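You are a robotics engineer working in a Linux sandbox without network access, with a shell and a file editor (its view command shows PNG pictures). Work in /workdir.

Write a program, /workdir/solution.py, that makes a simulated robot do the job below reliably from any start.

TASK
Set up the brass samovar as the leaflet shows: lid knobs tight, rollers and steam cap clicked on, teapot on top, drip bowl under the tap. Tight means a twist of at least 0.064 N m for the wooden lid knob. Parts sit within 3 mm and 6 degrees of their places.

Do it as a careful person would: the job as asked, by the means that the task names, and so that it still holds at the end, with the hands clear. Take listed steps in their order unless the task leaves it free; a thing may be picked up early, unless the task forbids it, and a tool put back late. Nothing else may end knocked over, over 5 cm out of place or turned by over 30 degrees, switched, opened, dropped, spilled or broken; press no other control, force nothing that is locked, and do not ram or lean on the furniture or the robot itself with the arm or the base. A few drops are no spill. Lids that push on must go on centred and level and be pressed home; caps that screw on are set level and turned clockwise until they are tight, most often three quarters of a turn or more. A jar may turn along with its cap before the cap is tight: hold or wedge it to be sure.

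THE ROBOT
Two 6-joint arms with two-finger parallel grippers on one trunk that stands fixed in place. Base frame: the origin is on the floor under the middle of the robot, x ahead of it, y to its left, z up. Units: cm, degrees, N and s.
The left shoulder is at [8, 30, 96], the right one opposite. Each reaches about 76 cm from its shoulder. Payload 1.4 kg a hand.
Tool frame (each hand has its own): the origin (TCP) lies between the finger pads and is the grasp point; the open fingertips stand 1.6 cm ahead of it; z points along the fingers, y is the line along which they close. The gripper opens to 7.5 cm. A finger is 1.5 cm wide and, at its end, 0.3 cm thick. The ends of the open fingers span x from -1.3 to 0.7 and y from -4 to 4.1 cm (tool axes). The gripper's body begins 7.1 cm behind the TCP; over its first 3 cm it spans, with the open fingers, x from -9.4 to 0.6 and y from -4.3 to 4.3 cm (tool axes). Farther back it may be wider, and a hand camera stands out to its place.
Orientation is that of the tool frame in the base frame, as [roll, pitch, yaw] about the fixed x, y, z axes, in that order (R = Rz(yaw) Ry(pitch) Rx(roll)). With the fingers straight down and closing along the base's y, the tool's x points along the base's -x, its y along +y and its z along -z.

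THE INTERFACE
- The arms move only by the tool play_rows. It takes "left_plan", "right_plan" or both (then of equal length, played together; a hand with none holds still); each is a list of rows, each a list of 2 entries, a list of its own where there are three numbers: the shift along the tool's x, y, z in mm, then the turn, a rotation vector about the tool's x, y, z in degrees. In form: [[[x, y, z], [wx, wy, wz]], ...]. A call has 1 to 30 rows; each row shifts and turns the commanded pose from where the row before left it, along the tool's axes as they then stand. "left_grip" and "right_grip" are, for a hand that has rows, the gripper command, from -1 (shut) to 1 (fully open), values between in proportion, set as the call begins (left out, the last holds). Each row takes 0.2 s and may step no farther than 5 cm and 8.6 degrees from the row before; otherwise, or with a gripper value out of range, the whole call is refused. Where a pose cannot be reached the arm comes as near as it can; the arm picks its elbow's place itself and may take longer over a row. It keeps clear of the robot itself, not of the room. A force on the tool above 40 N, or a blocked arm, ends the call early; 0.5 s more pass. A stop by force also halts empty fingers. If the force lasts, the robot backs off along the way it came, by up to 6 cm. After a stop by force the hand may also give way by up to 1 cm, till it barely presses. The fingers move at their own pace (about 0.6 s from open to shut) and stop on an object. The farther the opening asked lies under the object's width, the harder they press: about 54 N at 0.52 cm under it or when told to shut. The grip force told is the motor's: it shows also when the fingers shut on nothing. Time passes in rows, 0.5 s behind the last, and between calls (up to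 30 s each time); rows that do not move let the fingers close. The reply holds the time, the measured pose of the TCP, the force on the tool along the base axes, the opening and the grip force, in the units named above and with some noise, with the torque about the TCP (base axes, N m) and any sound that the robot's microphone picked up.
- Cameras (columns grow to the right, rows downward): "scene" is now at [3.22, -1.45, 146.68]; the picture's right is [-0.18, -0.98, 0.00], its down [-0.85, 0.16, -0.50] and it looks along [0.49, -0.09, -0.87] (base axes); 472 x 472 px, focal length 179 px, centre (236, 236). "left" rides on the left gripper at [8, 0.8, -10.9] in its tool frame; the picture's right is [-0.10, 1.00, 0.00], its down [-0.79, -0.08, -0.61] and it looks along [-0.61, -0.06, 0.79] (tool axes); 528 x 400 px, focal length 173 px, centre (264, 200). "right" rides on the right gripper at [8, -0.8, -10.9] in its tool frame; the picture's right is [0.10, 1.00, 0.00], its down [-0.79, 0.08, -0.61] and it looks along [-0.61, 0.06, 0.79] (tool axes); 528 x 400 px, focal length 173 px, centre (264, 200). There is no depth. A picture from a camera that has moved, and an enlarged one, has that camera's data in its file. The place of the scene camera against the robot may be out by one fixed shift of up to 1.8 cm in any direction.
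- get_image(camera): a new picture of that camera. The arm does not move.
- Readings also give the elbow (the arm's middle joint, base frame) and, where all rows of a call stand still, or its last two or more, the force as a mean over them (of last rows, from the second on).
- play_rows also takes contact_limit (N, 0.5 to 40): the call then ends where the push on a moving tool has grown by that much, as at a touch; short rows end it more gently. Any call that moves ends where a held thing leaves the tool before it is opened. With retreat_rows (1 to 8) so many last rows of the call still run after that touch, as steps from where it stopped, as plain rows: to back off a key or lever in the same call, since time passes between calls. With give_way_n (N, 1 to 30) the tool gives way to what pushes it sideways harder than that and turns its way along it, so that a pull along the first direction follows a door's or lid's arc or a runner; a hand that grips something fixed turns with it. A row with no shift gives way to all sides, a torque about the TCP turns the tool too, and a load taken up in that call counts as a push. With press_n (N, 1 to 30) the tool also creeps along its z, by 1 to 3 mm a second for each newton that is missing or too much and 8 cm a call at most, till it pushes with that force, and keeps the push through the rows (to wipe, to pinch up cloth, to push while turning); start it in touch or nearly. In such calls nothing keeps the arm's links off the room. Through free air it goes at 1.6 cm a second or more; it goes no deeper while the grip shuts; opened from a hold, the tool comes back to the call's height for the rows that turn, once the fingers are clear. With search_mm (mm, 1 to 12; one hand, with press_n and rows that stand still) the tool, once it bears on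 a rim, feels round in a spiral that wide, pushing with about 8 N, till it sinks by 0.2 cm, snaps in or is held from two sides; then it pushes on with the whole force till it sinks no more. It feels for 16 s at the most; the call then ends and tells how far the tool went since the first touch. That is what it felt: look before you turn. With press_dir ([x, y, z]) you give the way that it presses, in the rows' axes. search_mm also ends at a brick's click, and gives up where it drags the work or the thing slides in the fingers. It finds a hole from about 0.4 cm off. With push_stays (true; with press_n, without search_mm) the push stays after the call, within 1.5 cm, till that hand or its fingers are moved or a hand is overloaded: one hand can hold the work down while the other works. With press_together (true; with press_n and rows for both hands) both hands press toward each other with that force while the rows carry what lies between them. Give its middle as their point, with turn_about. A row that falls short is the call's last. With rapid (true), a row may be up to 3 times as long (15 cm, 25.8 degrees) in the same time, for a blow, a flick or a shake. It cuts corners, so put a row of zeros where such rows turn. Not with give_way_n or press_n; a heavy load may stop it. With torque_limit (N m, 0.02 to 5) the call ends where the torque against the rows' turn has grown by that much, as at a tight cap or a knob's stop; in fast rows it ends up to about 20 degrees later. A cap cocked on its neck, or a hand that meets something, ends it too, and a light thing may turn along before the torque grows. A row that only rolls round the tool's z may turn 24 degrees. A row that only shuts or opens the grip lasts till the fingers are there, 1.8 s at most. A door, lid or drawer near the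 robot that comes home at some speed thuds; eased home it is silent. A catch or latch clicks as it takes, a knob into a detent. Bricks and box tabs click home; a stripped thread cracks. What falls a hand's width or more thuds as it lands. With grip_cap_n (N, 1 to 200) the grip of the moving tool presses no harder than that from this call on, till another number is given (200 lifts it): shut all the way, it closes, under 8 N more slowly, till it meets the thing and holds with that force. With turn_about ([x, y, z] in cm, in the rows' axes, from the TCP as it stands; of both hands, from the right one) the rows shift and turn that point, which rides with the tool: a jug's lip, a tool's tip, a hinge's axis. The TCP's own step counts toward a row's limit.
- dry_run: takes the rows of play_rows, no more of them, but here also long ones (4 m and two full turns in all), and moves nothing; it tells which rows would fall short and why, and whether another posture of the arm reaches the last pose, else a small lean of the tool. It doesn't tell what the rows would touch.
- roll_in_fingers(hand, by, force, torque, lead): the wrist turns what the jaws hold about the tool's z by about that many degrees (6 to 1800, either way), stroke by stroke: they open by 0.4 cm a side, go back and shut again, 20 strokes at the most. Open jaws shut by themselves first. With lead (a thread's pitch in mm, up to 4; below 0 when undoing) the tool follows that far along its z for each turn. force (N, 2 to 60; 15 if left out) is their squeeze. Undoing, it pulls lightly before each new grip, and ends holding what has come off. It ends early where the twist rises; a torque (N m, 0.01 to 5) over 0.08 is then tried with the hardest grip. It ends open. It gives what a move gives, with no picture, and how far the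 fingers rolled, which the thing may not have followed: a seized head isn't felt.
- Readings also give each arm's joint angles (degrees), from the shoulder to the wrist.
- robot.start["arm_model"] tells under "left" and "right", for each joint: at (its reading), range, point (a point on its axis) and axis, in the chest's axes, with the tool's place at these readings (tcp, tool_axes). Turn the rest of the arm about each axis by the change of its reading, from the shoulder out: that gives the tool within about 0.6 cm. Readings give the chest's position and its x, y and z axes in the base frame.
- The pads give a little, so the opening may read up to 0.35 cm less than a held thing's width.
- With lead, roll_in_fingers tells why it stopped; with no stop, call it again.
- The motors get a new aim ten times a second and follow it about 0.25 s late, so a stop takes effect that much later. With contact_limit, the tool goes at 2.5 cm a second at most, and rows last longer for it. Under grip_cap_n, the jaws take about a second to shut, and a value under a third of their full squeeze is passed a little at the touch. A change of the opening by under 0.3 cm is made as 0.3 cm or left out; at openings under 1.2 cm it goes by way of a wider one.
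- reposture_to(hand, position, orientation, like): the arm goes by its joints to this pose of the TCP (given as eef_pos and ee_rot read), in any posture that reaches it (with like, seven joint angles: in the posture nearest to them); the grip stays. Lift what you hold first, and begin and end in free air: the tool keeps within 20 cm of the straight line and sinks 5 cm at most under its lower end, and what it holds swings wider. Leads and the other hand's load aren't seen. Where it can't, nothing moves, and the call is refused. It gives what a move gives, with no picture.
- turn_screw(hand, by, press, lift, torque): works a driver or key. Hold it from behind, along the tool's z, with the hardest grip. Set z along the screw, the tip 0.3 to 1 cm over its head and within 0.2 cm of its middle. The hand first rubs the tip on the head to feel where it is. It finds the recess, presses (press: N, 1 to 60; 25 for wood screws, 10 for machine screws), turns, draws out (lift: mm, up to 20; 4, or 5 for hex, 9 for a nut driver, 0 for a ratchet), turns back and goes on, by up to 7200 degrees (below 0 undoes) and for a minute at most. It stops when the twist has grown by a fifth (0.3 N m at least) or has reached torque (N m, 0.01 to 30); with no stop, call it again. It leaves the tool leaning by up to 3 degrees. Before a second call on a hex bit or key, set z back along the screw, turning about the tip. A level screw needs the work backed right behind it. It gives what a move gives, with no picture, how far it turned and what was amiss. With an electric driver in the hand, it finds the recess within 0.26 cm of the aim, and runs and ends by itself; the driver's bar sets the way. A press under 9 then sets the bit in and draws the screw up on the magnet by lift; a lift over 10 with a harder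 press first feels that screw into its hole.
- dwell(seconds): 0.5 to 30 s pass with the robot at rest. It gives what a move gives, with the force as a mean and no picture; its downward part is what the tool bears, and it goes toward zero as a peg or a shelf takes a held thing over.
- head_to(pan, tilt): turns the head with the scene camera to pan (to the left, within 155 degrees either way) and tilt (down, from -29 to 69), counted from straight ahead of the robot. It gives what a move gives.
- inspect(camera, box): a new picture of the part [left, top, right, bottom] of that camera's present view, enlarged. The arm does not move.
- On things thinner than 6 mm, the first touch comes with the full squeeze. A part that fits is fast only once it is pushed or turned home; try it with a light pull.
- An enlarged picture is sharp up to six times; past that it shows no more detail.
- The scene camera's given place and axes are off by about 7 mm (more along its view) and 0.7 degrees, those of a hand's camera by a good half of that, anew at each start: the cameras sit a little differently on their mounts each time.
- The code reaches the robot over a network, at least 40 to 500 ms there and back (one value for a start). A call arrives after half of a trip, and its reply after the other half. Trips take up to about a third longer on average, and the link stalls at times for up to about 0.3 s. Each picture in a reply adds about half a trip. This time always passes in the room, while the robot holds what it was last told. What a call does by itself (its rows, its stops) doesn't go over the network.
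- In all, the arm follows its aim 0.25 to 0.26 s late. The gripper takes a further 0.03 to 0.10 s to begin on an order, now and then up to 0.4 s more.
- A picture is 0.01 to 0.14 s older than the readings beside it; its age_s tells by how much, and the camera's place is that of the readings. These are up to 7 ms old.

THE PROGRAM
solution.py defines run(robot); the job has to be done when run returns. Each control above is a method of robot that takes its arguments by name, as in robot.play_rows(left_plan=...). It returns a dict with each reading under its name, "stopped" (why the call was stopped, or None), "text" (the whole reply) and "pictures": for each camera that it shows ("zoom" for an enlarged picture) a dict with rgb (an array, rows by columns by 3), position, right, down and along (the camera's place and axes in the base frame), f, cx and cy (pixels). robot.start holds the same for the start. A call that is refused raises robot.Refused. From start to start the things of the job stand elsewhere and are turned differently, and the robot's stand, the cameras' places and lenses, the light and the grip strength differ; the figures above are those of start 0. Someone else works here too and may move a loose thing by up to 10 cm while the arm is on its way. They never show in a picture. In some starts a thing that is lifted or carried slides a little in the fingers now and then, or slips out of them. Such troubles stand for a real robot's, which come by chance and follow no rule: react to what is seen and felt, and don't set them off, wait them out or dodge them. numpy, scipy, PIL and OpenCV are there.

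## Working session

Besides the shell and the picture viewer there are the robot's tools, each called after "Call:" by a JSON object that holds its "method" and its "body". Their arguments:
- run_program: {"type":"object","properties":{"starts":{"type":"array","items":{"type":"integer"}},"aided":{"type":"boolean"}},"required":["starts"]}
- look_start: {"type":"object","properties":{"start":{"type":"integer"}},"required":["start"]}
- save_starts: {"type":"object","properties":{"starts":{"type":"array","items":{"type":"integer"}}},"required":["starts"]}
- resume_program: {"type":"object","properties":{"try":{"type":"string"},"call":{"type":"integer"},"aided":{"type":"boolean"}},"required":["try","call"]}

Start 0 reads:
time_s: 0.0
left_eef_pos: [30.69, 30.29, 102.75]
left_ee_rot: [179.4, 0.4, 179.8]
left_contact_force: [-0.5, -0.3, -0.3]
left_torque: [-0.02, 0.01, 0.02]
left_grip_width: 7.5
left_finger_force: 0.1
left_joint angles: [-0.2, 4.5, 0.0, 89.0, 86.1, 90.6, -0.5]
left_elbow: [10.08, 29.99, 122.27]
right_eef_pos: [22.1, -49.68, 102.66]
right_ee_rot: [-179.3, -0.1, 179.6]
right_contact_force: [-1.3, 0.4, 0.2]
right_torque: [-0.01, 0.01, -0.04]
right_grip_width: 7.5
right_finger_force: 0.0
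right_joint angles: [-43.5, 3.1, 0.0, 90.8, 85.7, 90.6, -43.1]
right_elbow: [8.51, -32.39, 122.4]
chest position: [-0.0, 0.0, 96.0]
chest axes: [[1.0, -0.0002, 0.0], [0.0002, 1.0, 0.0], [0.0, 0.0, 1.0]]
head pan, tilt: [-10.5, 60.1]
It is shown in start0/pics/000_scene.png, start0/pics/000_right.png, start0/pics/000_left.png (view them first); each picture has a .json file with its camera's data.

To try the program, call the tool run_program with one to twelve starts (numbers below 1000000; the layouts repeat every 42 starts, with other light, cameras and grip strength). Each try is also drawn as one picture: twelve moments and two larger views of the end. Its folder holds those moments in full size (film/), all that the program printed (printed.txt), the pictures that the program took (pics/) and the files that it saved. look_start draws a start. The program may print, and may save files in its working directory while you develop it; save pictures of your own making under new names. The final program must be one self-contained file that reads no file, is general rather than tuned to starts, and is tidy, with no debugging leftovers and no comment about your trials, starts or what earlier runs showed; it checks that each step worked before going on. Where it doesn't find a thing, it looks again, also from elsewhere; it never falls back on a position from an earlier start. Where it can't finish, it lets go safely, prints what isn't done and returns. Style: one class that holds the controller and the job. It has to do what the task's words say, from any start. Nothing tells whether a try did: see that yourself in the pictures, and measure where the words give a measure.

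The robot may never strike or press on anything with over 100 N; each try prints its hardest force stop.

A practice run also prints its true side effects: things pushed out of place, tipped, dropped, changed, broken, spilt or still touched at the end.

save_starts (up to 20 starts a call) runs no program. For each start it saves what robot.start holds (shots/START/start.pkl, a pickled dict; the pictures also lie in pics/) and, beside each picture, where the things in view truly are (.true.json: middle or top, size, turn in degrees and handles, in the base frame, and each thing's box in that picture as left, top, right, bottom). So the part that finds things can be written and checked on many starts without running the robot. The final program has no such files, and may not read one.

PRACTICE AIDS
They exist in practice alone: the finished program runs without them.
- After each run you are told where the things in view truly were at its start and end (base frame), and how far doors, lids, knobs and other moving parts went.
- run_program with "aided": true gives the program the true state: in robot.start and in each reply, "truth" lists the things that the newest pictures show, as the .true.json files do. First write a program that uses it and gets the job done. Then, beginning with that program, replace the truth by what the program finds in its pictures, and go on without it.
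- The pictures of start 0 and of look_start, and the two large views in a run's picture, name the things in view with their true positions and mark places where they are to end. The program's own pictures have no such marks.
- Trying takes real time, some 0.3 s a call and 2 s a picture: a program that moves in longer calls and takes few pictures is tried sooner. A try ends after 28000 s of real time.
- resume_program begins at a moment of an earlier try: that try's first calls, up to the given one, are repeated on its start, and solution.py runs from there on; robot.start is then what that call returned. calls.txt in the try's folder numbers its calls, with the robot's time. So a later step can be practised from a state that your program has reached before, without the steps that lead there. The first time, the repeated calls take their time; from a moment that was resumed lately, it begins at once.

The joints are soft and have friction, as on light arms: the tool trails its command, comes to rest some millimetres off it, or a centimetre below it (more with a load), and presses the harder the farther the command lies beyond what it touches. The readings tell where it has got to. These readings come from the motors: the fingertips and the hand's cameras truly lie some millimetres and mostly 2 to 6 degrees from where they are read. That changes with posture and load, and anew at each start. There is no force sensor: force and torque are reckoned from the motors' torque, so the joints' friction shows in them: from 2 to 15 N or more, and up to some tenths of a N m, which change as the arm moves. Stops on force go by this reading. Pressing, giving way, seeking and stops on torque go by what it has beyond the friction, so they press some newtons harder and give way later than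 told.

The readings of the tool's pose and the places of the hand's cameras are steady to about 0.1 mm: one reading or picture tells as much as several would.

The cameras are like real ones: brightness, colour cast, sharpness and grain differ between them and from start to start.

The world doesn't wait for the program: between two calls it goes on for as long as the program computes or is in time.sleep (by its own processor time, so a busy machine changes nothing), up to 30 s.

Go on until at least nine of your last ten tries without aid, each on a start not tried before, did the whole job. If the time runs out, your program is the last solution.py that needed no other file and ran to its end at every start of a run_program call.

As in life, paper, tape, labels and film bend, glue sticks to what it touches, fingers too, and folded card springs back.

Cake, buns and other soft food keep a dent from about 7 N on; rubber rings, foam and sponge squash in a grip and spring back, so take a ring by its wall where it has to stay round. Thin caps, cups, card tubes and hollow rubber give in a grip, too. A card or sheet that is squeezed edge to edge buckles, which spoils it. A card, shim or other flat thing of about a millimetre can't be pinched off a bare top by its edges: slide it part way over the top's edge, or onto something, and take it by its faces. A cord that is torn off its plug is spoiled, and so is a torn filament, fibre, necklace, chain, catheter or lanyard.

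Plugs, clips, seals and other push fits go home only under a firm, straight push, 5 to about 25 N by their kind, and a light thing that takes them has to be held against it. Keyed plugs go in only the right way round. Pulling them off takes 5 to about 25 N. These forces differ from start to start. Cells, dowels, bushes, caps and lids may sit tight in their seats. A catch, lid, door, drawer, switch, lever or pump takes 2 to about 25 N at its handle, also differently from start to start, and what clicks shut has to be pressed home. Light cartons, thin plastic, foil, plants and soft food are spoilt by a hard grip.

```bash
cd /workdir && ls -laR . | head -50 && for f in start0/pics/*.json; do echo $f; cat $f; echo; done; nproc; free -g; python3 -V; pip list 2>/dev/null
```

```text
.:
total 16
drwxr-xr-x  4 agent agent 4096 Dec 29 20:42 .
drwxr-xr-x 22 root  root  4096 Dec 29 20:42 ..
drwxr-xr-x  2 agent agent 4096 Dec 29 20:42 pics
drwxr-xr-x  3 agent agent 4096 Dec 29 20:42 start0

./pics:
total 8
drwxr-xr-x 2 agent agent 4096 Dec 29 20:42 .
drwxr-xr-x 4 agent agent 4096 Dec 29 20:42 ..

./start0:
total 12
drwxr-xr-x 3 agent agent 4096 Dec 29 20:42 .
drwxr-xr-x 4 agent agent 4096 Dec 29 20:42 ..
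drwxr-xr-x 2 agent agent 4096 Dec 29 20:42 pics

./start0/pics:
total 1096
drwxr-xr-x 2 agent agent   4096 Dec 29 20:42 .
drwxr-xr-x 3 agent agent   4096 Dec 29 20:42 ..
-rw-r--r-- 1 agent agent    195 Jan  1  1970 000_left.json
-rw-r--r-- 1 agent agent 362054 Jan  1  1970 000_left.png
-rw-r--r-- 1 agent agent    198 Jan  1  1970 000_right.json
-rw-r--r-- 1 agent agent 328616 Jan  1  1970 000_right.png
-rw-r--r-- 1 agent agent    196 Jan  1  1970 000_scene.json
-rw-r--r-- 1 agent agent 401727 Jan  1  1970 000_scene.png
start0/pics/000_left.json
{"position": [22.57, 31.02, 113.63], "right": [0.1007, 0.9949, 0.0117], "down": [0.782, -0.0864, 0.6173], "along": [0.6151, -0.053, -0.7867], "f": 173.4, "cx": 264.0, "cy": 200.0, "age_s": 0.026}
start0/pics/000_right.json
{"position": [14.12, -50.33, 113.61], "right": [-0.0918, 0.9957, -0.0121], "down": [0.7882, 0.0802, 0.6102], "along": [0.6086, 0.0464, -0.7922], "f": 173.4, "cx": 264.0, "cy": 200.0, "age_s": 0.056}
start0/pics/000_scene.json
{"position": [3.22, -1.45, 146.68], "right": [-0.1827, -0.9832, 0.0], "down": [-0.8521, 0.1583, -0.4988], "along": [0.4904, -0.0911, -0.8667], "f": 179.0, "cx": 236.0, "cy": 236.0, "age_s": 0.047}
2
               total        used        free      shared  buff/cache   available
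Mem:               3           0           3           0           0           3
Swap:              0           0           0
Python 3.13.15
```

View /workdir/start0/pics/000_scene.png

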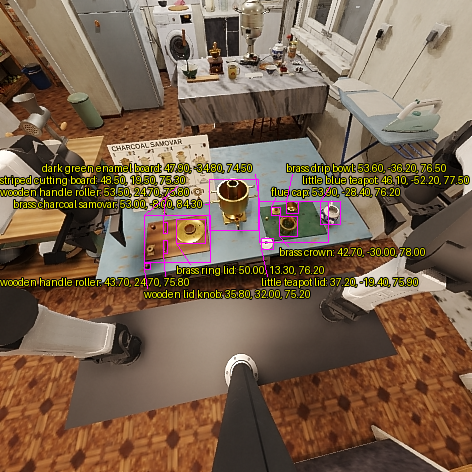

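View /workdir/start0/pics/000_right.png

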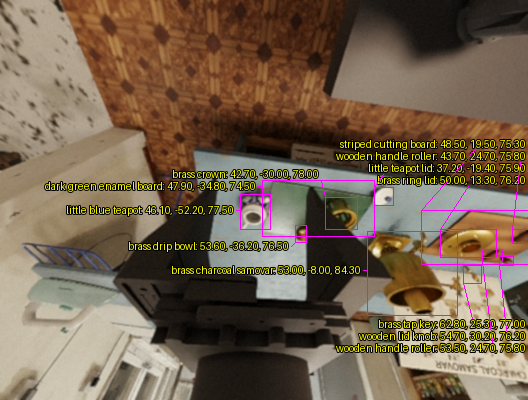

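View /workdir/start0/pics/000_left.png

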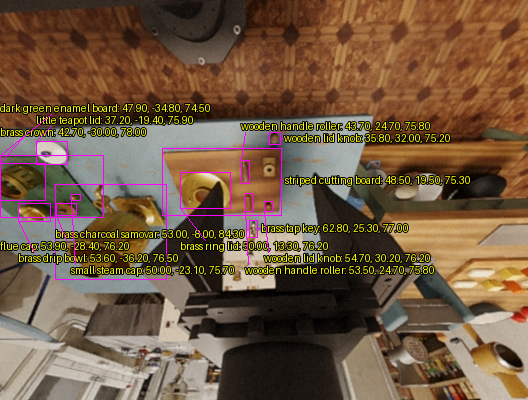

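Call:
{"method": "save_starts", "body": {"starts": [0,1,2,3,4,5,6,7,8,9,10,11,12,13,14,15,16,17,18,19]}}

```text
shots/0: start.pkl, pics/000_scene.true.json, pics/000_right.true.json, pics/000_left.true.json
shots/1: start.pkl, pics/000_scene.true.json, pics/000_right.true.json, pics/000_left.true.json
shots/2: start.pkl, pics/000_scene.true.json, pics/000_right.true.json, pics/000_left.true.json
shots/3: start.pkl, pics/000_scene.true.json, pics/000_right.true.json, pics/000_left.true.json
shots/4: start.pkl, pics/000_scene.true.json, pics/000_right.true.json, pics/000_left.true.json
shots/5: start.pkl, pics/000_scene.true.json, pics/000_right.true.json, pics/000_left.true.json
shots/6: start.pkl, pics/000_scene.true.json, pics/000_right.true.json, pics/000_left.true.json
shots/7: start.pkl, pics/000_scene.true.json, pics/000_right.true.json, pics/000_left.true.json
shots/8: start.pkl, pics/000_scene.true.json, pics/000_right.true.json, pics/000_left.true.json
shots/9: start.pkl, pics/000_scene.true.json, pics/000_right.true.json, pics/000_left.true.json
shots/10: start.pkl, pics/000_scene.true.json, pics/000_right.true.json, pics/000_left.true.json
shots/11: start.pkl, pics/000_scene.true.json, pics/000_right.true.json, pics/000_left.true.json
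shots/12: start.pkl, pics/000_scene.true.json, pics/000_right.true.json, pics/000_left.true.json
shots/13: start.pkl, pics/000_scene.true.json, pics/000_right.true.json, pics/000_left.true.json
shots/14: start.pkl, pics/000_scene.true.json, pics/000_right.true.json, pics/000_left.true.json
shots/15: start.pkl, pics/000_scene.true.json, pics/000_right.true.json, pics/000_left.true.json
shots/16: start.pkl, pics/000_scene.true.json, pics/000_right.true.json, pics/000_left.true.json
shots/17: start.pkl, pics/000_scene.true.json, pics/000_right.true.json, pics/000_left.true.json
shots/18: start.pkl, pics/000_scene.true.json, pics/000_right.true.json, pics/000_left.true.json
shots/19: start.pkl, pics/000_scene.true.json, pics/000_right.true.json, pics/000_left.true.json
```

```bash
cd /workdir && cat > solution.py <<'EOF'
import numpy as np, pickle
from PIL import Image
def run(robot):
    s = robot.start
    print({k:v for k,v in s.items() if k not in('pictures',)})
    print(dir(robot))
    for i,b in enumerate([[100,120,220,200],[105,130,165,190],[155,130,215,190],[195,165,275,245],[135,200,215,280],[255,185,345,265]]):
        r = robot.inspect(camera='scene', box=b)
        p = r['pictures']['zoom']
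        print(p['rgb'].shape, {k:v for k,v in p.items() if k!='rgb'})
    print(r['text'])
EOF
```

```text
(no output)
```

Call:
{"method": "run_program", "body": {"starts": [0], "aided": true}}

```text
start 0: the program ran to its end; ended at 2 s after 6 calls; force stops 0; side effects: none; picture: runs/002_start0/film.png
truly, at the start (base frame, cm): brass charcoal samovar middle [53.0, -8.0, 84.3], turned -90.0 degrees; brass ring lid middle [50.0, 13.3, 76.2], turned 20.0 degrees; brass tap key middle [62.8, 25.3, 77.0], turned -145.0 degrees; flue cap middle [53.9, -28.4, 76.2], turned 178.0 degrees; brass crown middle [42.7, -30.0, 78.0], turned 178.0 degrees; little blue teapot middle [46.1, -52.2, 77.5], turned -25.0 degrees; little teapot lid middle [37.2, -19.4, 75.9], turned -63.0 degrees; brass drip bowl middle [53.6, -36.2, 76.5], turned 178.0 degrees; wooden lid knob middle [54.7, 30.2, 76.2], turned 116.0 degrees; wooden handle roller middle [43.7, 24.7, 75.8], turned 90.0 degrees; wooden lid knob middle [35.8, 32.0, 75.2], turned -167.0 degrees; wooden handle roller middle [53.5, 24.7, 75.8], turned 90.0 degrees; small steam cap middle [50.0, -23.1, 75.7], turned 178.0 degrees; striped cutting board middle [48.5, 19.5, 75.3], turned 0.0 degrees; dark green enamel board middle [47.9, -34.8, 74.5], turned 178.0 degrees
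truly, at the end (base frame, cm): brass charcoal samovar middle [53.0, -8.0, 84.3], turned -90.0 degrees; brass ring lid middle [50.0, 13.3, 76.2], turned 20.0 degrees; brass tap key middle [62.8, 25.3, 77.0], turned -145.0 degrees; flue cap middle [53.9, -28.4, 76.2], turned 178.0 degrees; brass crown middle [42.7, -30.0, 78.0], turned 178.0 degrees; little blue teapot middle [46.1, -52.2, 77.5], turned -25.0 degrees; little teapot lid middle [37.2, -19.4, 75.9], turned -63.0 degrees; brass drip bowl middle [53.6, -36.2, 76.5], turned 178.0 degrees; wooden lid knob middle [54.7, 30.2, 76.2], turned 116.0 degrees; wooden handle roller middle [43.7, 24.7, 75.8], turned 90.0 degrees; wooden lid knob middle [35.8, 32.0, 75.2], turned -167.0 degrees; wooden handle roller middle [53.5, 24.7, 75.8], turned 90.0 degrees; small steam cap middle [50.0, -23.1, 75.7], turned 178.0 degrees; striped cutting board middle [48.5, 19.5, 75.3], turned 0.0 degrees; dark green enamel board middle [47.9, -34.8, 74.5], turned 178.0 degrees
, -4.09], [7.45, -31.38, 0.0], [7.45, -31.38, 0.0], [8.48, -32.35, 26.36], [26.5, -49.46, 30.69], [29.41, -52.22, 23.32], [26.53, -49.55, 19.76]], 'axis': [[0.0, 0.0, 1.0], [0.6885, 0.7252, 0.0], [0.0, 0.0, 0.0], [0.6885, 0.7252, 0.0], [0.6885, 0.7252, 0.0], [-0.7252, 0.6885, -0.0075], [-0.0019, -0.0129, -0.9999]], 'slides': [False, False, False, False, False, False, False], 'tcp': [22.11, -49.69, 6.67], 'tool_axes': [[-1.0, 0.0066, 0.0018], [0.0066, 0.9999, -0.0129], [-0.0019, -0.0129, -0.9999]]}}}
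['Refused', '__class__', '__delattr__', '__dict__', '__dir__', '__doc__', '__eq__', '__firstlineno__', '__format__', '__ge__', '__getattr__', '__getattribute__', '__getstate__', '__gt__', '__hash__', '__init__', '__init_subclass__', '__le__', '__lt__', '__module__', '__ne__', '__new__', '__reduce__', '__reduce_ex__', '__repr__', '__setattr__', '__sizeof__', '__static_attributes__', '__str__', '__subclasshook__', '__weakref__', '_answer', '_n', 'start']
(472, 472, 3) {'position': array([  3.22,  -1.45, 146.68]), 'right': array([-0.1825, -0.9832,  0.    ]), 'down': array([-0.8521,  0.1582, -0.4988]), 'along': array([ 0.4905, -0.091 , -0.8667]), 'f': 704.1, 'cx': 534.9, 'cy': 534.9, 'age_s': 0.043}
(472, 472, 3) {'position': array([  3.22,  -1.45, 146.68]), 'right': array([-0.1825, -0.9832,  0.    ]), 'down': array([-0.8521,  0.1582, -0.4988]), 'along': array([ 0.4905, -0.091 , -0.8667]), 'f': 1408.2, 'cx': 1030.5, 'cy': 833.9, 'age_s': 0.035}
(472, 472, 3) {'position': array([  3.22,  -1.45, 146.68]), 'right': array([-0.1825, -0.9832,  0.    ]), 'down': array([-0.8521,  0.1582, -0.4988]), 'along': array([ 0.4905, -0.091 , -0.8667]), 'f': 1408.2, 'cx': 637.2, 'cy': 833.9, 'age_s': 0.034}
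(472, 472, 3) {'position': array([  3.22,  -1.45, 146.68]), 'right': array([-0.1825, -0.9832,  0.    ]), 'down': array([-0.8521,  0.1582, -0.4988]), 'along': array([ 0.4905, -0.091 , -0.8667]), 'f': 1056.1, 'cx': 241.9, 'cy': 418.9, 'age_s': 0.03}
(472, 472, 3) {'position': array([  3.22,  -1.45, 146.68]), 'right': array([-0.1825, -0.9832,  0.    ]), 'down': array([-0.8521,  0.1582, -0.4988]), 'along': array([ 0.4905, -0.091 , -0.8667]), 'f': 1056.1, 'cx': 595.9, 'cy': 212.4, 'age_s': 0.029}
(472, 472, 3) {'position': array([  3.22,  -1.45, 146.68]), 'right': array([-0.1825, -0.9832,  0.    ]), 'down': array([-0.8521,  0.1582, -0.4988]), 'along': array([ 0.4905, -0.091 , -0.8667]), 'f': 938.8, 'cx': -99.6, 'cy': 293.7, 'age_s': 0.034}
5.24 times; it has an f, cx and cy of its own
```

```bash
cd /workdir && ls -R runs | head -40; cat runs/002_start0/printed.txt; cat shots/0/pics/000_scene.true.json; cat runs/002_start0/calls.txt
```

```text
runs:
002_start0

runs/002_start0:
calls.txt
film
film.png
pics
printed.txt
solution.py

runs/002_start0/film:
00_0s.png
01_0s.png
02_0s.png
03_0s.png
04_0s.png
05_0s.png
06_2s.png
07_2s.png
08_2s.png
09_2s.png
10_2s.png
11_2s.png

runs/002_start0/pics:
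000_left.json
000_left.png
000_right.json
000_right.png
000_scene.json
000_scene.png
001_zoom.json
001_zoom.png
002_zoom.json
002_zoom.png
003_zoom.json
003_zoom.png
004_zoom.json
004_zoom.png
{'stopped': None, 'text': 'time_s: 0.0\nleft_eef_pos: [30.69, 30.29, 102.75]\nleft_ee_rot: [179.4, 0.4, 179.8]\nleft_contact_force: [-0.5, -0.3, -0.3]\nleft_torque: [-0.02, 0.01, 0.02]\nleft_grip_width: 7.5\nleft_finger_force: 0.1\nleft_joint angles: [-0.2, 4.5, 0.0, 89.0, 86.1, 90.6, -0.5]\nleft_elbow: [10.08, 29.99, 122.27]\nright_eef_pos: [22.1, -49.68, 102.66]\nright_ee_rot: [-179.3, -0.1, 179.6]\nright_contact_force: [-1.3, 0.4, 0.2]\nright_torque: [-0.01, 0.01, -0.04]\nright_grip_width: 7.5\nright_finger_force: 0.0\nright_joint angles: [-43.5, 3.1, 0.0, 90.8, 85.7, 90.6, -43.1]\nright_elbow: [8.51, -32.39, 122.4]\nchest position: [-0.0, 0.0, 96.0]\nchest axes: [[1.0, -0.0002, 0.0], [0.0002, 1.0, 0.0], [0.0, 0.0, 1.0]]\nhead pan, tilt: [-10.5, 60.1]', 'time_s': 0.0, 'left_eef_pos': [30.69, 30.29, 102.75], 'left_ee_rot': [179.4, 0.4, 179.8], 'left_contact_force': [-0.5, -0.3, -0.3], 'left_torque': [-0.02, 0.01, 0.02], 'left_grip_width': 7.5, 'left_finger_force': 0.1, 'left_joint angles': [-0.2, 4.5, 0.0, 89.0, 86.1, 90.6, -0.5], 'left_elbow': [10.08, 29.99, 122.27], 'right_eef_pos': [22.1, -49.68, 102.66], 'right_ee_rot': [-179.3, -0.1, 179.6], 'right_contact_force': [-1.3, 0.4, 0.2], 'right_torque': [-0.01, 0.01, -0.04], 'right_grip_width': 7.5, 'right_finger_force': 0.0, 'right_joint angles': [-43.5, 3.1, 0.0, 90.8, 85.7, 90.6, -43.1], 'right_elbow': [8.51, -32.39, 122.4], 'chest position': [-0.0, 0.0, 96.0], 'chest axes': [[1.0, -0.0002, 0.0], [0.0002, 1.0, 0.0], [0.0, 0.0, 1.0]], 'head pan, tilt': [-10.5, 60.1], 'truth': [{'name': 'brass charcoal samovar', 'centre': [53.0,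 -8.0, 84.3], 'size': [20.2, 20.1, 20.6], 'yaw': -90.0, 'tilt': 0, 'foot_top_z': [74.0, 94.6]}, {'name': 'brass ring lid', 'centre': [50.0, 13.3, 76.2], 'size': [13.2, 13.2, 2.4], 'yaw': 20.0, 'tilt': 0, 'foot_top_z': [75.0, 77.4]}, {'name': 'brass tap key', 'centre': [62.8, 25.3, 77.0], 'size': [3.7, 1.6, 6.0], 'yaw': -145.0, 'tilt': 0, 'foot_top_z': [74.0, 80.0]}, {'name': 'flue cap', 'centre': [53.9, -28.4, 76.2], 'size': [4.5, 4.5, 2.5], 'yaw': 178.0, 'tilt': 0, 'foot_top_z': [75.0, 77.5]}, {'name': 'brass crown', 'centre': [42.7, -30.0, 78.0], 'size': [7.4, 7.2, 6.0], 'yaw': 178.0, 'tilt': 0, 'foot_top_z': [75.0, 81.0]}, {'name': 'little blue teapot', 'centre': [46.1, -52.2, 77.5], 'size': [15.4, 8.6, 7.0], 'yaw': -25.0, 'tilt': 0, 'foot_top_z': [74.0, 81.0], 'handles': [[52.2, -55.0, 78.4]]}, {'name': 'little teapot lid', 'centre': [37.2, -19.4, 75.9], 'size': [5.2, 5.2, 2.8], 'yaw': -63.0, 'tilt': 18, 'foot_top_z': [73.6, 78.2]}, {'name': 'brass drip bowl', 'centre': [53.6, -36.2, 76.5], 'size': [5.8, 5.8, 3.0], 'yaw': 178.0, 'tilt': 0, 'foot_top_z': [75.0, 78.0]}, {'name': 'wooden lid knob', 'centre': [54.7, 30.2, 76.2], 'size': [2.2, 2.1, 2.4], 'yaw': 116.0, 'tilt': 0, 'foot_top_z': [75.0, 77.4]}, {'name': 'wooden handle roller', 'centre': [43.7, 24.7, 75.8], 'size': [1.7, 6.3, 1.7], 'yaw': 90.0, 'tilt': 0, 'foot_top_z': [75.0, 76.7]}, {'name': 'wooden lid knob', 'centre': [35.8, 32.0, 75.2], 'size': [2.2, 2.1, 2.4], 'yaw': -167.0, 'tilt': 0, 'foot_top_z': [74.0, 76.4]}, {'name': 'wooden handle roller', 'centre': [53.5, 24.7, 75.8], 'size': [1.7, 6.3, 1.7], 'yaw': 90.0, 'tilt': 0, 'foot_top_z': [75.0, 76.7]}, {'name': 'small steam cap', 'centre': [50.0, -23.1, 75.7], 'size': [1.5, 1.5, 1.5], 'yaw': 178.0, 'tilt': 0, 'foot_top_z': [75.0, 76.5]}, {'name': 'striped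 cutting board', 'centre': [48.5, 19.5, 75.3], 'size': [20.0, 28.0, 2.6], 'yaw': 0.0, 'tilt': 0, 'foot_top_z': [74.0, 76.6]}, {'name': 'dark green enamel board', 'centre': [47.9, -34.8, 74.5], 'size': [20.0, 28.0, 1.0], 'yaw': 178.0, 'tilt': 0, 'foot_top_z': [74.0, 75.0]}], 'arm_model': {'left': {'at': [-0.23, 4.5, 0.0, 89.03, 86.05, 90.58, -0.47], 'range': [[-148.0, 173.0], [-88.0, 118.0], [0.0, 0.0], [2.0, 175.0], [-88.0, 88.0], [2.0, 178.0], [-118.0, 118.0]], 'point': [[6.0, 30.0, -4.09], [8.0, 30.01, 0.0], [8.0, 30.01, 0.0], [10.07, 30.01, 26.32], [34.89, 30.11, 30.8], [38.9, 30.13, 23.43], [34.97, 30.15, 19.87]], 'axis': [[0.0, 0.0, -1.0], [-0.0041, 1.0, 0.0], [0.0, 0.0, 0.0], [-0.0041, 1.0, 0.0], [-0.0041, 1.0, 0.0], [1.0, 0.0041, 0.0073], [-0.0072, -0.0102, 0.9999]], 'slides': [False, False, False, False, False, False, False], 'tcp': [30.67, 30.31, 6.74], 'tool_axes': [[-1.0, 0.0041, -0.0072], [0.004, 0.9999, 0.0102], [0.0072, 0.0102, -0.9999]]}, 'right': {'at': [-43.51, 3.08, 0.0, 90.79, 85.7, 90.61, -43.14], 'range': [[-148.0, 173.0], [-88.0, 118.0], [0.0, 0.0], [2.0, 175.0], [-88.0, 88.0], [2.0, 178.0], [-118.0, 118.0]], 'point': [[6.0, -30.0, -4.09], [7.45, -31.38, 0.0], [7.45, -31.38, 0.0], [8.48, -32.35, 26.36], [26.5, -49.46, 30.69], [29.41, -52.22, 23.32], [26.53, -49.55, 19.76]], 'axis': [[0.0, 0.0, 1.0], [0.6885, 0.7252, 0.0], [0.0, 0.0, 0.0], [0.6885, 0.7252, 0.0], [0.6885, 0.7252, 0.0], [-0.7252, 0.6885, -0.0075], [-0.0019, -0.0129, -0.9999]], 'slides': [False, False, False, False, False, False, False], 'tcp': [22.11, -49.69, 6.67], 'tool_axes': [[-1.0, 0.0066, 0.0018], [0.0066, 0.9999, -0.0129], [-0.0019, -0.0129, -0.9999]]}}}
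['Refused', '__class__', '__delattr__', '__dict__', '__dir__', '__doc__', '__eq__', '__firstlineno__', '__format__', '__ge__', '__getattr__', '__getattribute__', '__getstate__', '__gt__', '__hash__', '__init__', '__init_subclass__', '__le__', '__lt__', '__module__', '__ne__', '__new__', '__reduce__', '__reduce_ex__', '__repr__', '__setattr__', '__sizeof__', '__static_attributes__', '__str__', '__subclasshook__', '__weakref__', '_answer', '_n', 'start']
(472, 472, 3) {'position': array([  3.22,  -1.45, 146.68]), 'right': array([-0.1825, -0.9832,  0.    ]), 'down': array([-0.8521,  0.1582, -0.4988]), 'along': array([ 0.4905, -0.091 , -0.8667]), 'f': 704.1, 'cx': 534.9, 'cy': 534.9, 'age_s': 0.043}
(472, 472, 3) {'position': array([  3.22,  -1.45, 146.68]), 'right': array([-0.1825, -0.9832,  0.    ]), 'down': array([-0.8521,  0.1582, -0.4988]), 'along': array([ 0.4905, -0.091 , -0.8667]), 'f': 1408.2, 'cx': 1030.5, 'cy': 833.9, 'age_s': 0.035}
(472, 472, 3) {'position': array([  3.22,  -1.45, 146.68]), 'right': array([-0.1825, -0.9832,  0.    ]), 'down': array([-0.8521,  0.1582, -0.4988]), 'along': array([ 0.4905, -0.091 , -0.8667]), 'f': 1408.2, 'cx': 637.2, 'cy': 833.9, 'age_s': 0.034}
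(472, 472, 3) {'position': array([  3.22,  -1.45, 146.68]), 'right': array([-0.1825, -0.9832,  0.    ]), 'down': array([-0.8521,  0.1582, -0.4988]), 'along': array([ 0.4905, -0.091 , -0.8667]), 'f': 1056.1, 'cx': 241.9, 'cy': 418.9, 'age_s': 0.03}
(472, 472, 3) {'position': array([  3.22,  -1.45, 146.68]), 'right': array([-0.1825, -0.9832,  0.    ]), 'down': array([-0.8521,  0.1582, -0.4988]), 'along': array([ 0.4905, -0.091 , -0.8667]), 'f': 1056.1, 'cx': 595.9, 'cy': 212.4, 'age_s': 0.029}
(472, 472, 3) {'position': array([  3.22,  -1.45, 146.68]), 'right': array([-0.1825, -0.9832,  0.    ]), 'down': array([-0.8521,  0.1582, -0.4988]), 'along': array([ 0.4905, -0.091 , -0.8667]), 'f': 938.8, 'cx': -99.6, 'cy': 293.7, 'age_s': 0.034}
5.24 times; it has an f, cx and cy of its own
{"time_s": 0.0, "things": [{"name": "brass charcoal samovar", "centre": [53.0, -8.0, 84.3], "size": [20.2, 20.1, 20.6], "yaw": -90.0, "tilt": 0, "foot_top_z": [74.0, 94.6], "box": [209, 179, 258, 230]}, {"name": "brass ring lid", "centre": [50.0, 13.3, 76.2], "size": [13.2, 13.2, 2.4], "yaw": 20.0, "tilt": 0, "foot_top_z": [75.0, 77.4], "box": [176, 219, 205, 243]}, {"name": "brass tap key", "centre": [62.8, 25.3, 77.0], "size": [3.7, 1.6, 6.0], "yaw": -145.0, "tilt": 0, "foot_top_z": [74.0, 80.0]}, {"name": "flue cap", "centre": [53.9, -28.4, 76.2], "size": [4.5, 4.5, 2.5], "yaw": 178.0, "tilt": 0, "foot_top_z": [75.0, 77.5], "box": [271, 207, 280, 215]}, {"name": "brass crown", "centre": [42.7, -30.0, 78.0], "size": [7.4, 7.2, 6.0], "yaw": 178.0, "tilt": 0, "foot_top_z": [75.0, 81.0], "box": [279, 216, 297, 236]}, {"name": "little blue teapot", "centre": [46.1, -52.2, 77.5], "size": [15.4, 8.6, 7.0], "yaw": -25.0, "tilt": 0, "foot_top_z": [74.0, 81.0], "handles": [[52.2, -55.0, 78.4]], "box":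 [320, 201, 340, 224]}, {"name": "little teapot lid", "centre": [37.2, -19.4, 75.9], "size": [5.2, 5.2, 2.8], "yaw": -63.0, "tilt": 18, "foot_top_z": [73.6, 78.2], "box": [261, 238, 273, 249]}, {"name": "brass drip bowl", "centre": [53.6, -36.2, 76.5], "size": [5.8, 5.8, 3.0], "yaw": 178.0, "tilt": 0, "foot_top_z": [75.0, 78.0], "box": [286, 201, 298, 213]}, {"name": "wooden lid knob", "centre": [54.7, 30.2, 76.2], "size": [2.2, 2.1, 2.4], "yaw": 116.0, "tilt": 0, "foot_top_z": [75.0, 77.4]}, {"name": "wooden handle roller", "centre": [43.7, 24.7, 75.8], "size": [1.7, 6.3, 1.7], "yaw": 90.0, "tilt": 0, "foot_top_z": [75.0, 76.7], "box": [163, 240, 167, 253]}, {"name": "wooden lid knob", "centre": [35.8, 32.0, 75.2], "size": [2.2, 2.1, 2.4], "yaw": -167.0, "tilt": 0, "foot_top_z": [74.0, 76.4], "box": [144, 263, 150, 269]}, {"name": "wooden handle roller", "centre": [53.5, 24.7, 75.8], "size": [1.7, 6.3, 1.7], "yaw": 90.0, "tilt": 0, "foot_top_z": [75.0, 76.7], "box": [163, 222, 167, 233]}, {"name": "small steam cap", "centre": [50.0, -23.1, 75.7], "size": [1.5, 1.5, 1.5], "yaw": 178.0, "tilt": 0, "foot_top_z": [75.0, 76.5]}, {"name": "striped cutting board", "centre": [48.5, 19.5, 75.3], "size": [20.0, 28.0, 2.6], "yaw": 0.0, "tilt": 0, "foot_top_z": [74.0, 76.6], "box": [144, 215, 210, 262]}, {"name": "dark green enamel board", "centre": [47.9, -34.8, 74.5], "size": [20.0, 28.0, 1.0], "yaw": 178.0, "tilt": 0, "foot_top_z": [74.0, 75.0], "box": [259, 201, 328, 242]}]}1 0.1 s inspect
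2 0.5 s inspect
3 0.8 s inspect
4 1.1 s inspect
5 1.4 s inspect
6 1.8 s inspect
```

View /workdir/runs/002_start0/film.png

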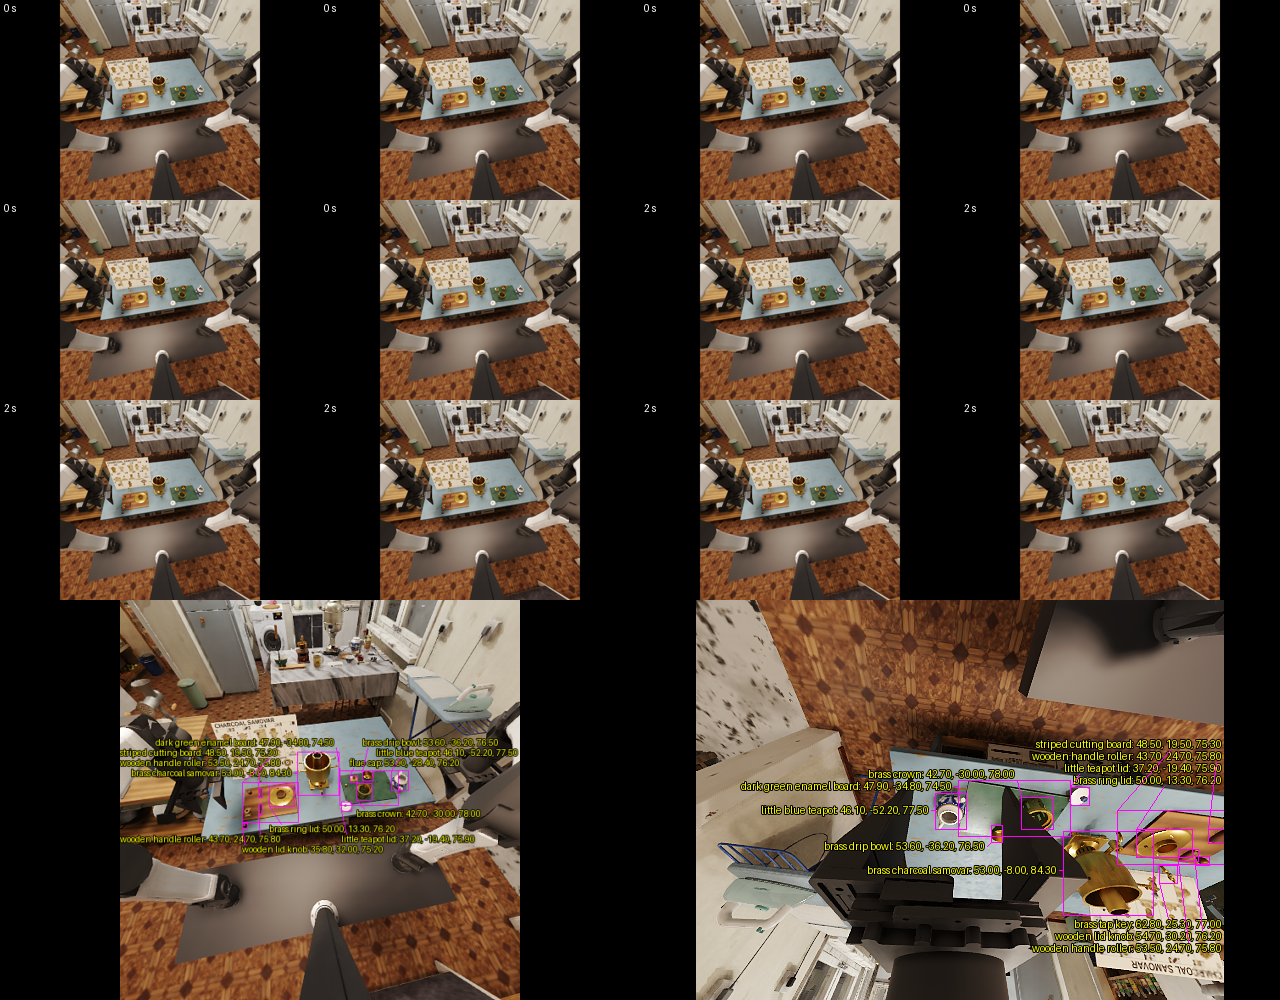

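```bash
cd /workdir && mkdir -p tmp && cat > mont.py <<'EOF'
import sys
from PIL import Image, ImageDraw
def mont(files,out,cols=3,scale=1.0):
    ims=[Image.open(f).convert('RGB') for f in files]
    ims=[i.resize((int(i.width*scale),int(i.height*scale)),Image.LANCZOS) for i in ims]
    w=max(i.width for i in ims);h=max(i.height for i in ims)
    cols=min(cols,len(ims))
    rows=(len(ims)+cols-1)//cols
    M=Image.new('RGB',(w*cols,h*rows))
    for k,i in enumerate(ims):
        ImageDraw.Draw(i).text((3,3),'/'.join(files[k].split('/')[-3:]).replace('/pics',''),fill=(0,255,0))
        M.paste(i,((k%cols)*w,(k//cols)*h))
    M.save(out)
if __name__=='__main__':
    mont(sys.argv[4:],sys.argv[1],int(sys.argv[2]),float(sys.argv[3]))
EOF
python3 mont.py tmp/a.png 3 1.3 runs/002_start0/pics/00[1-6]_zoom.png
```

```text
(no output)
```

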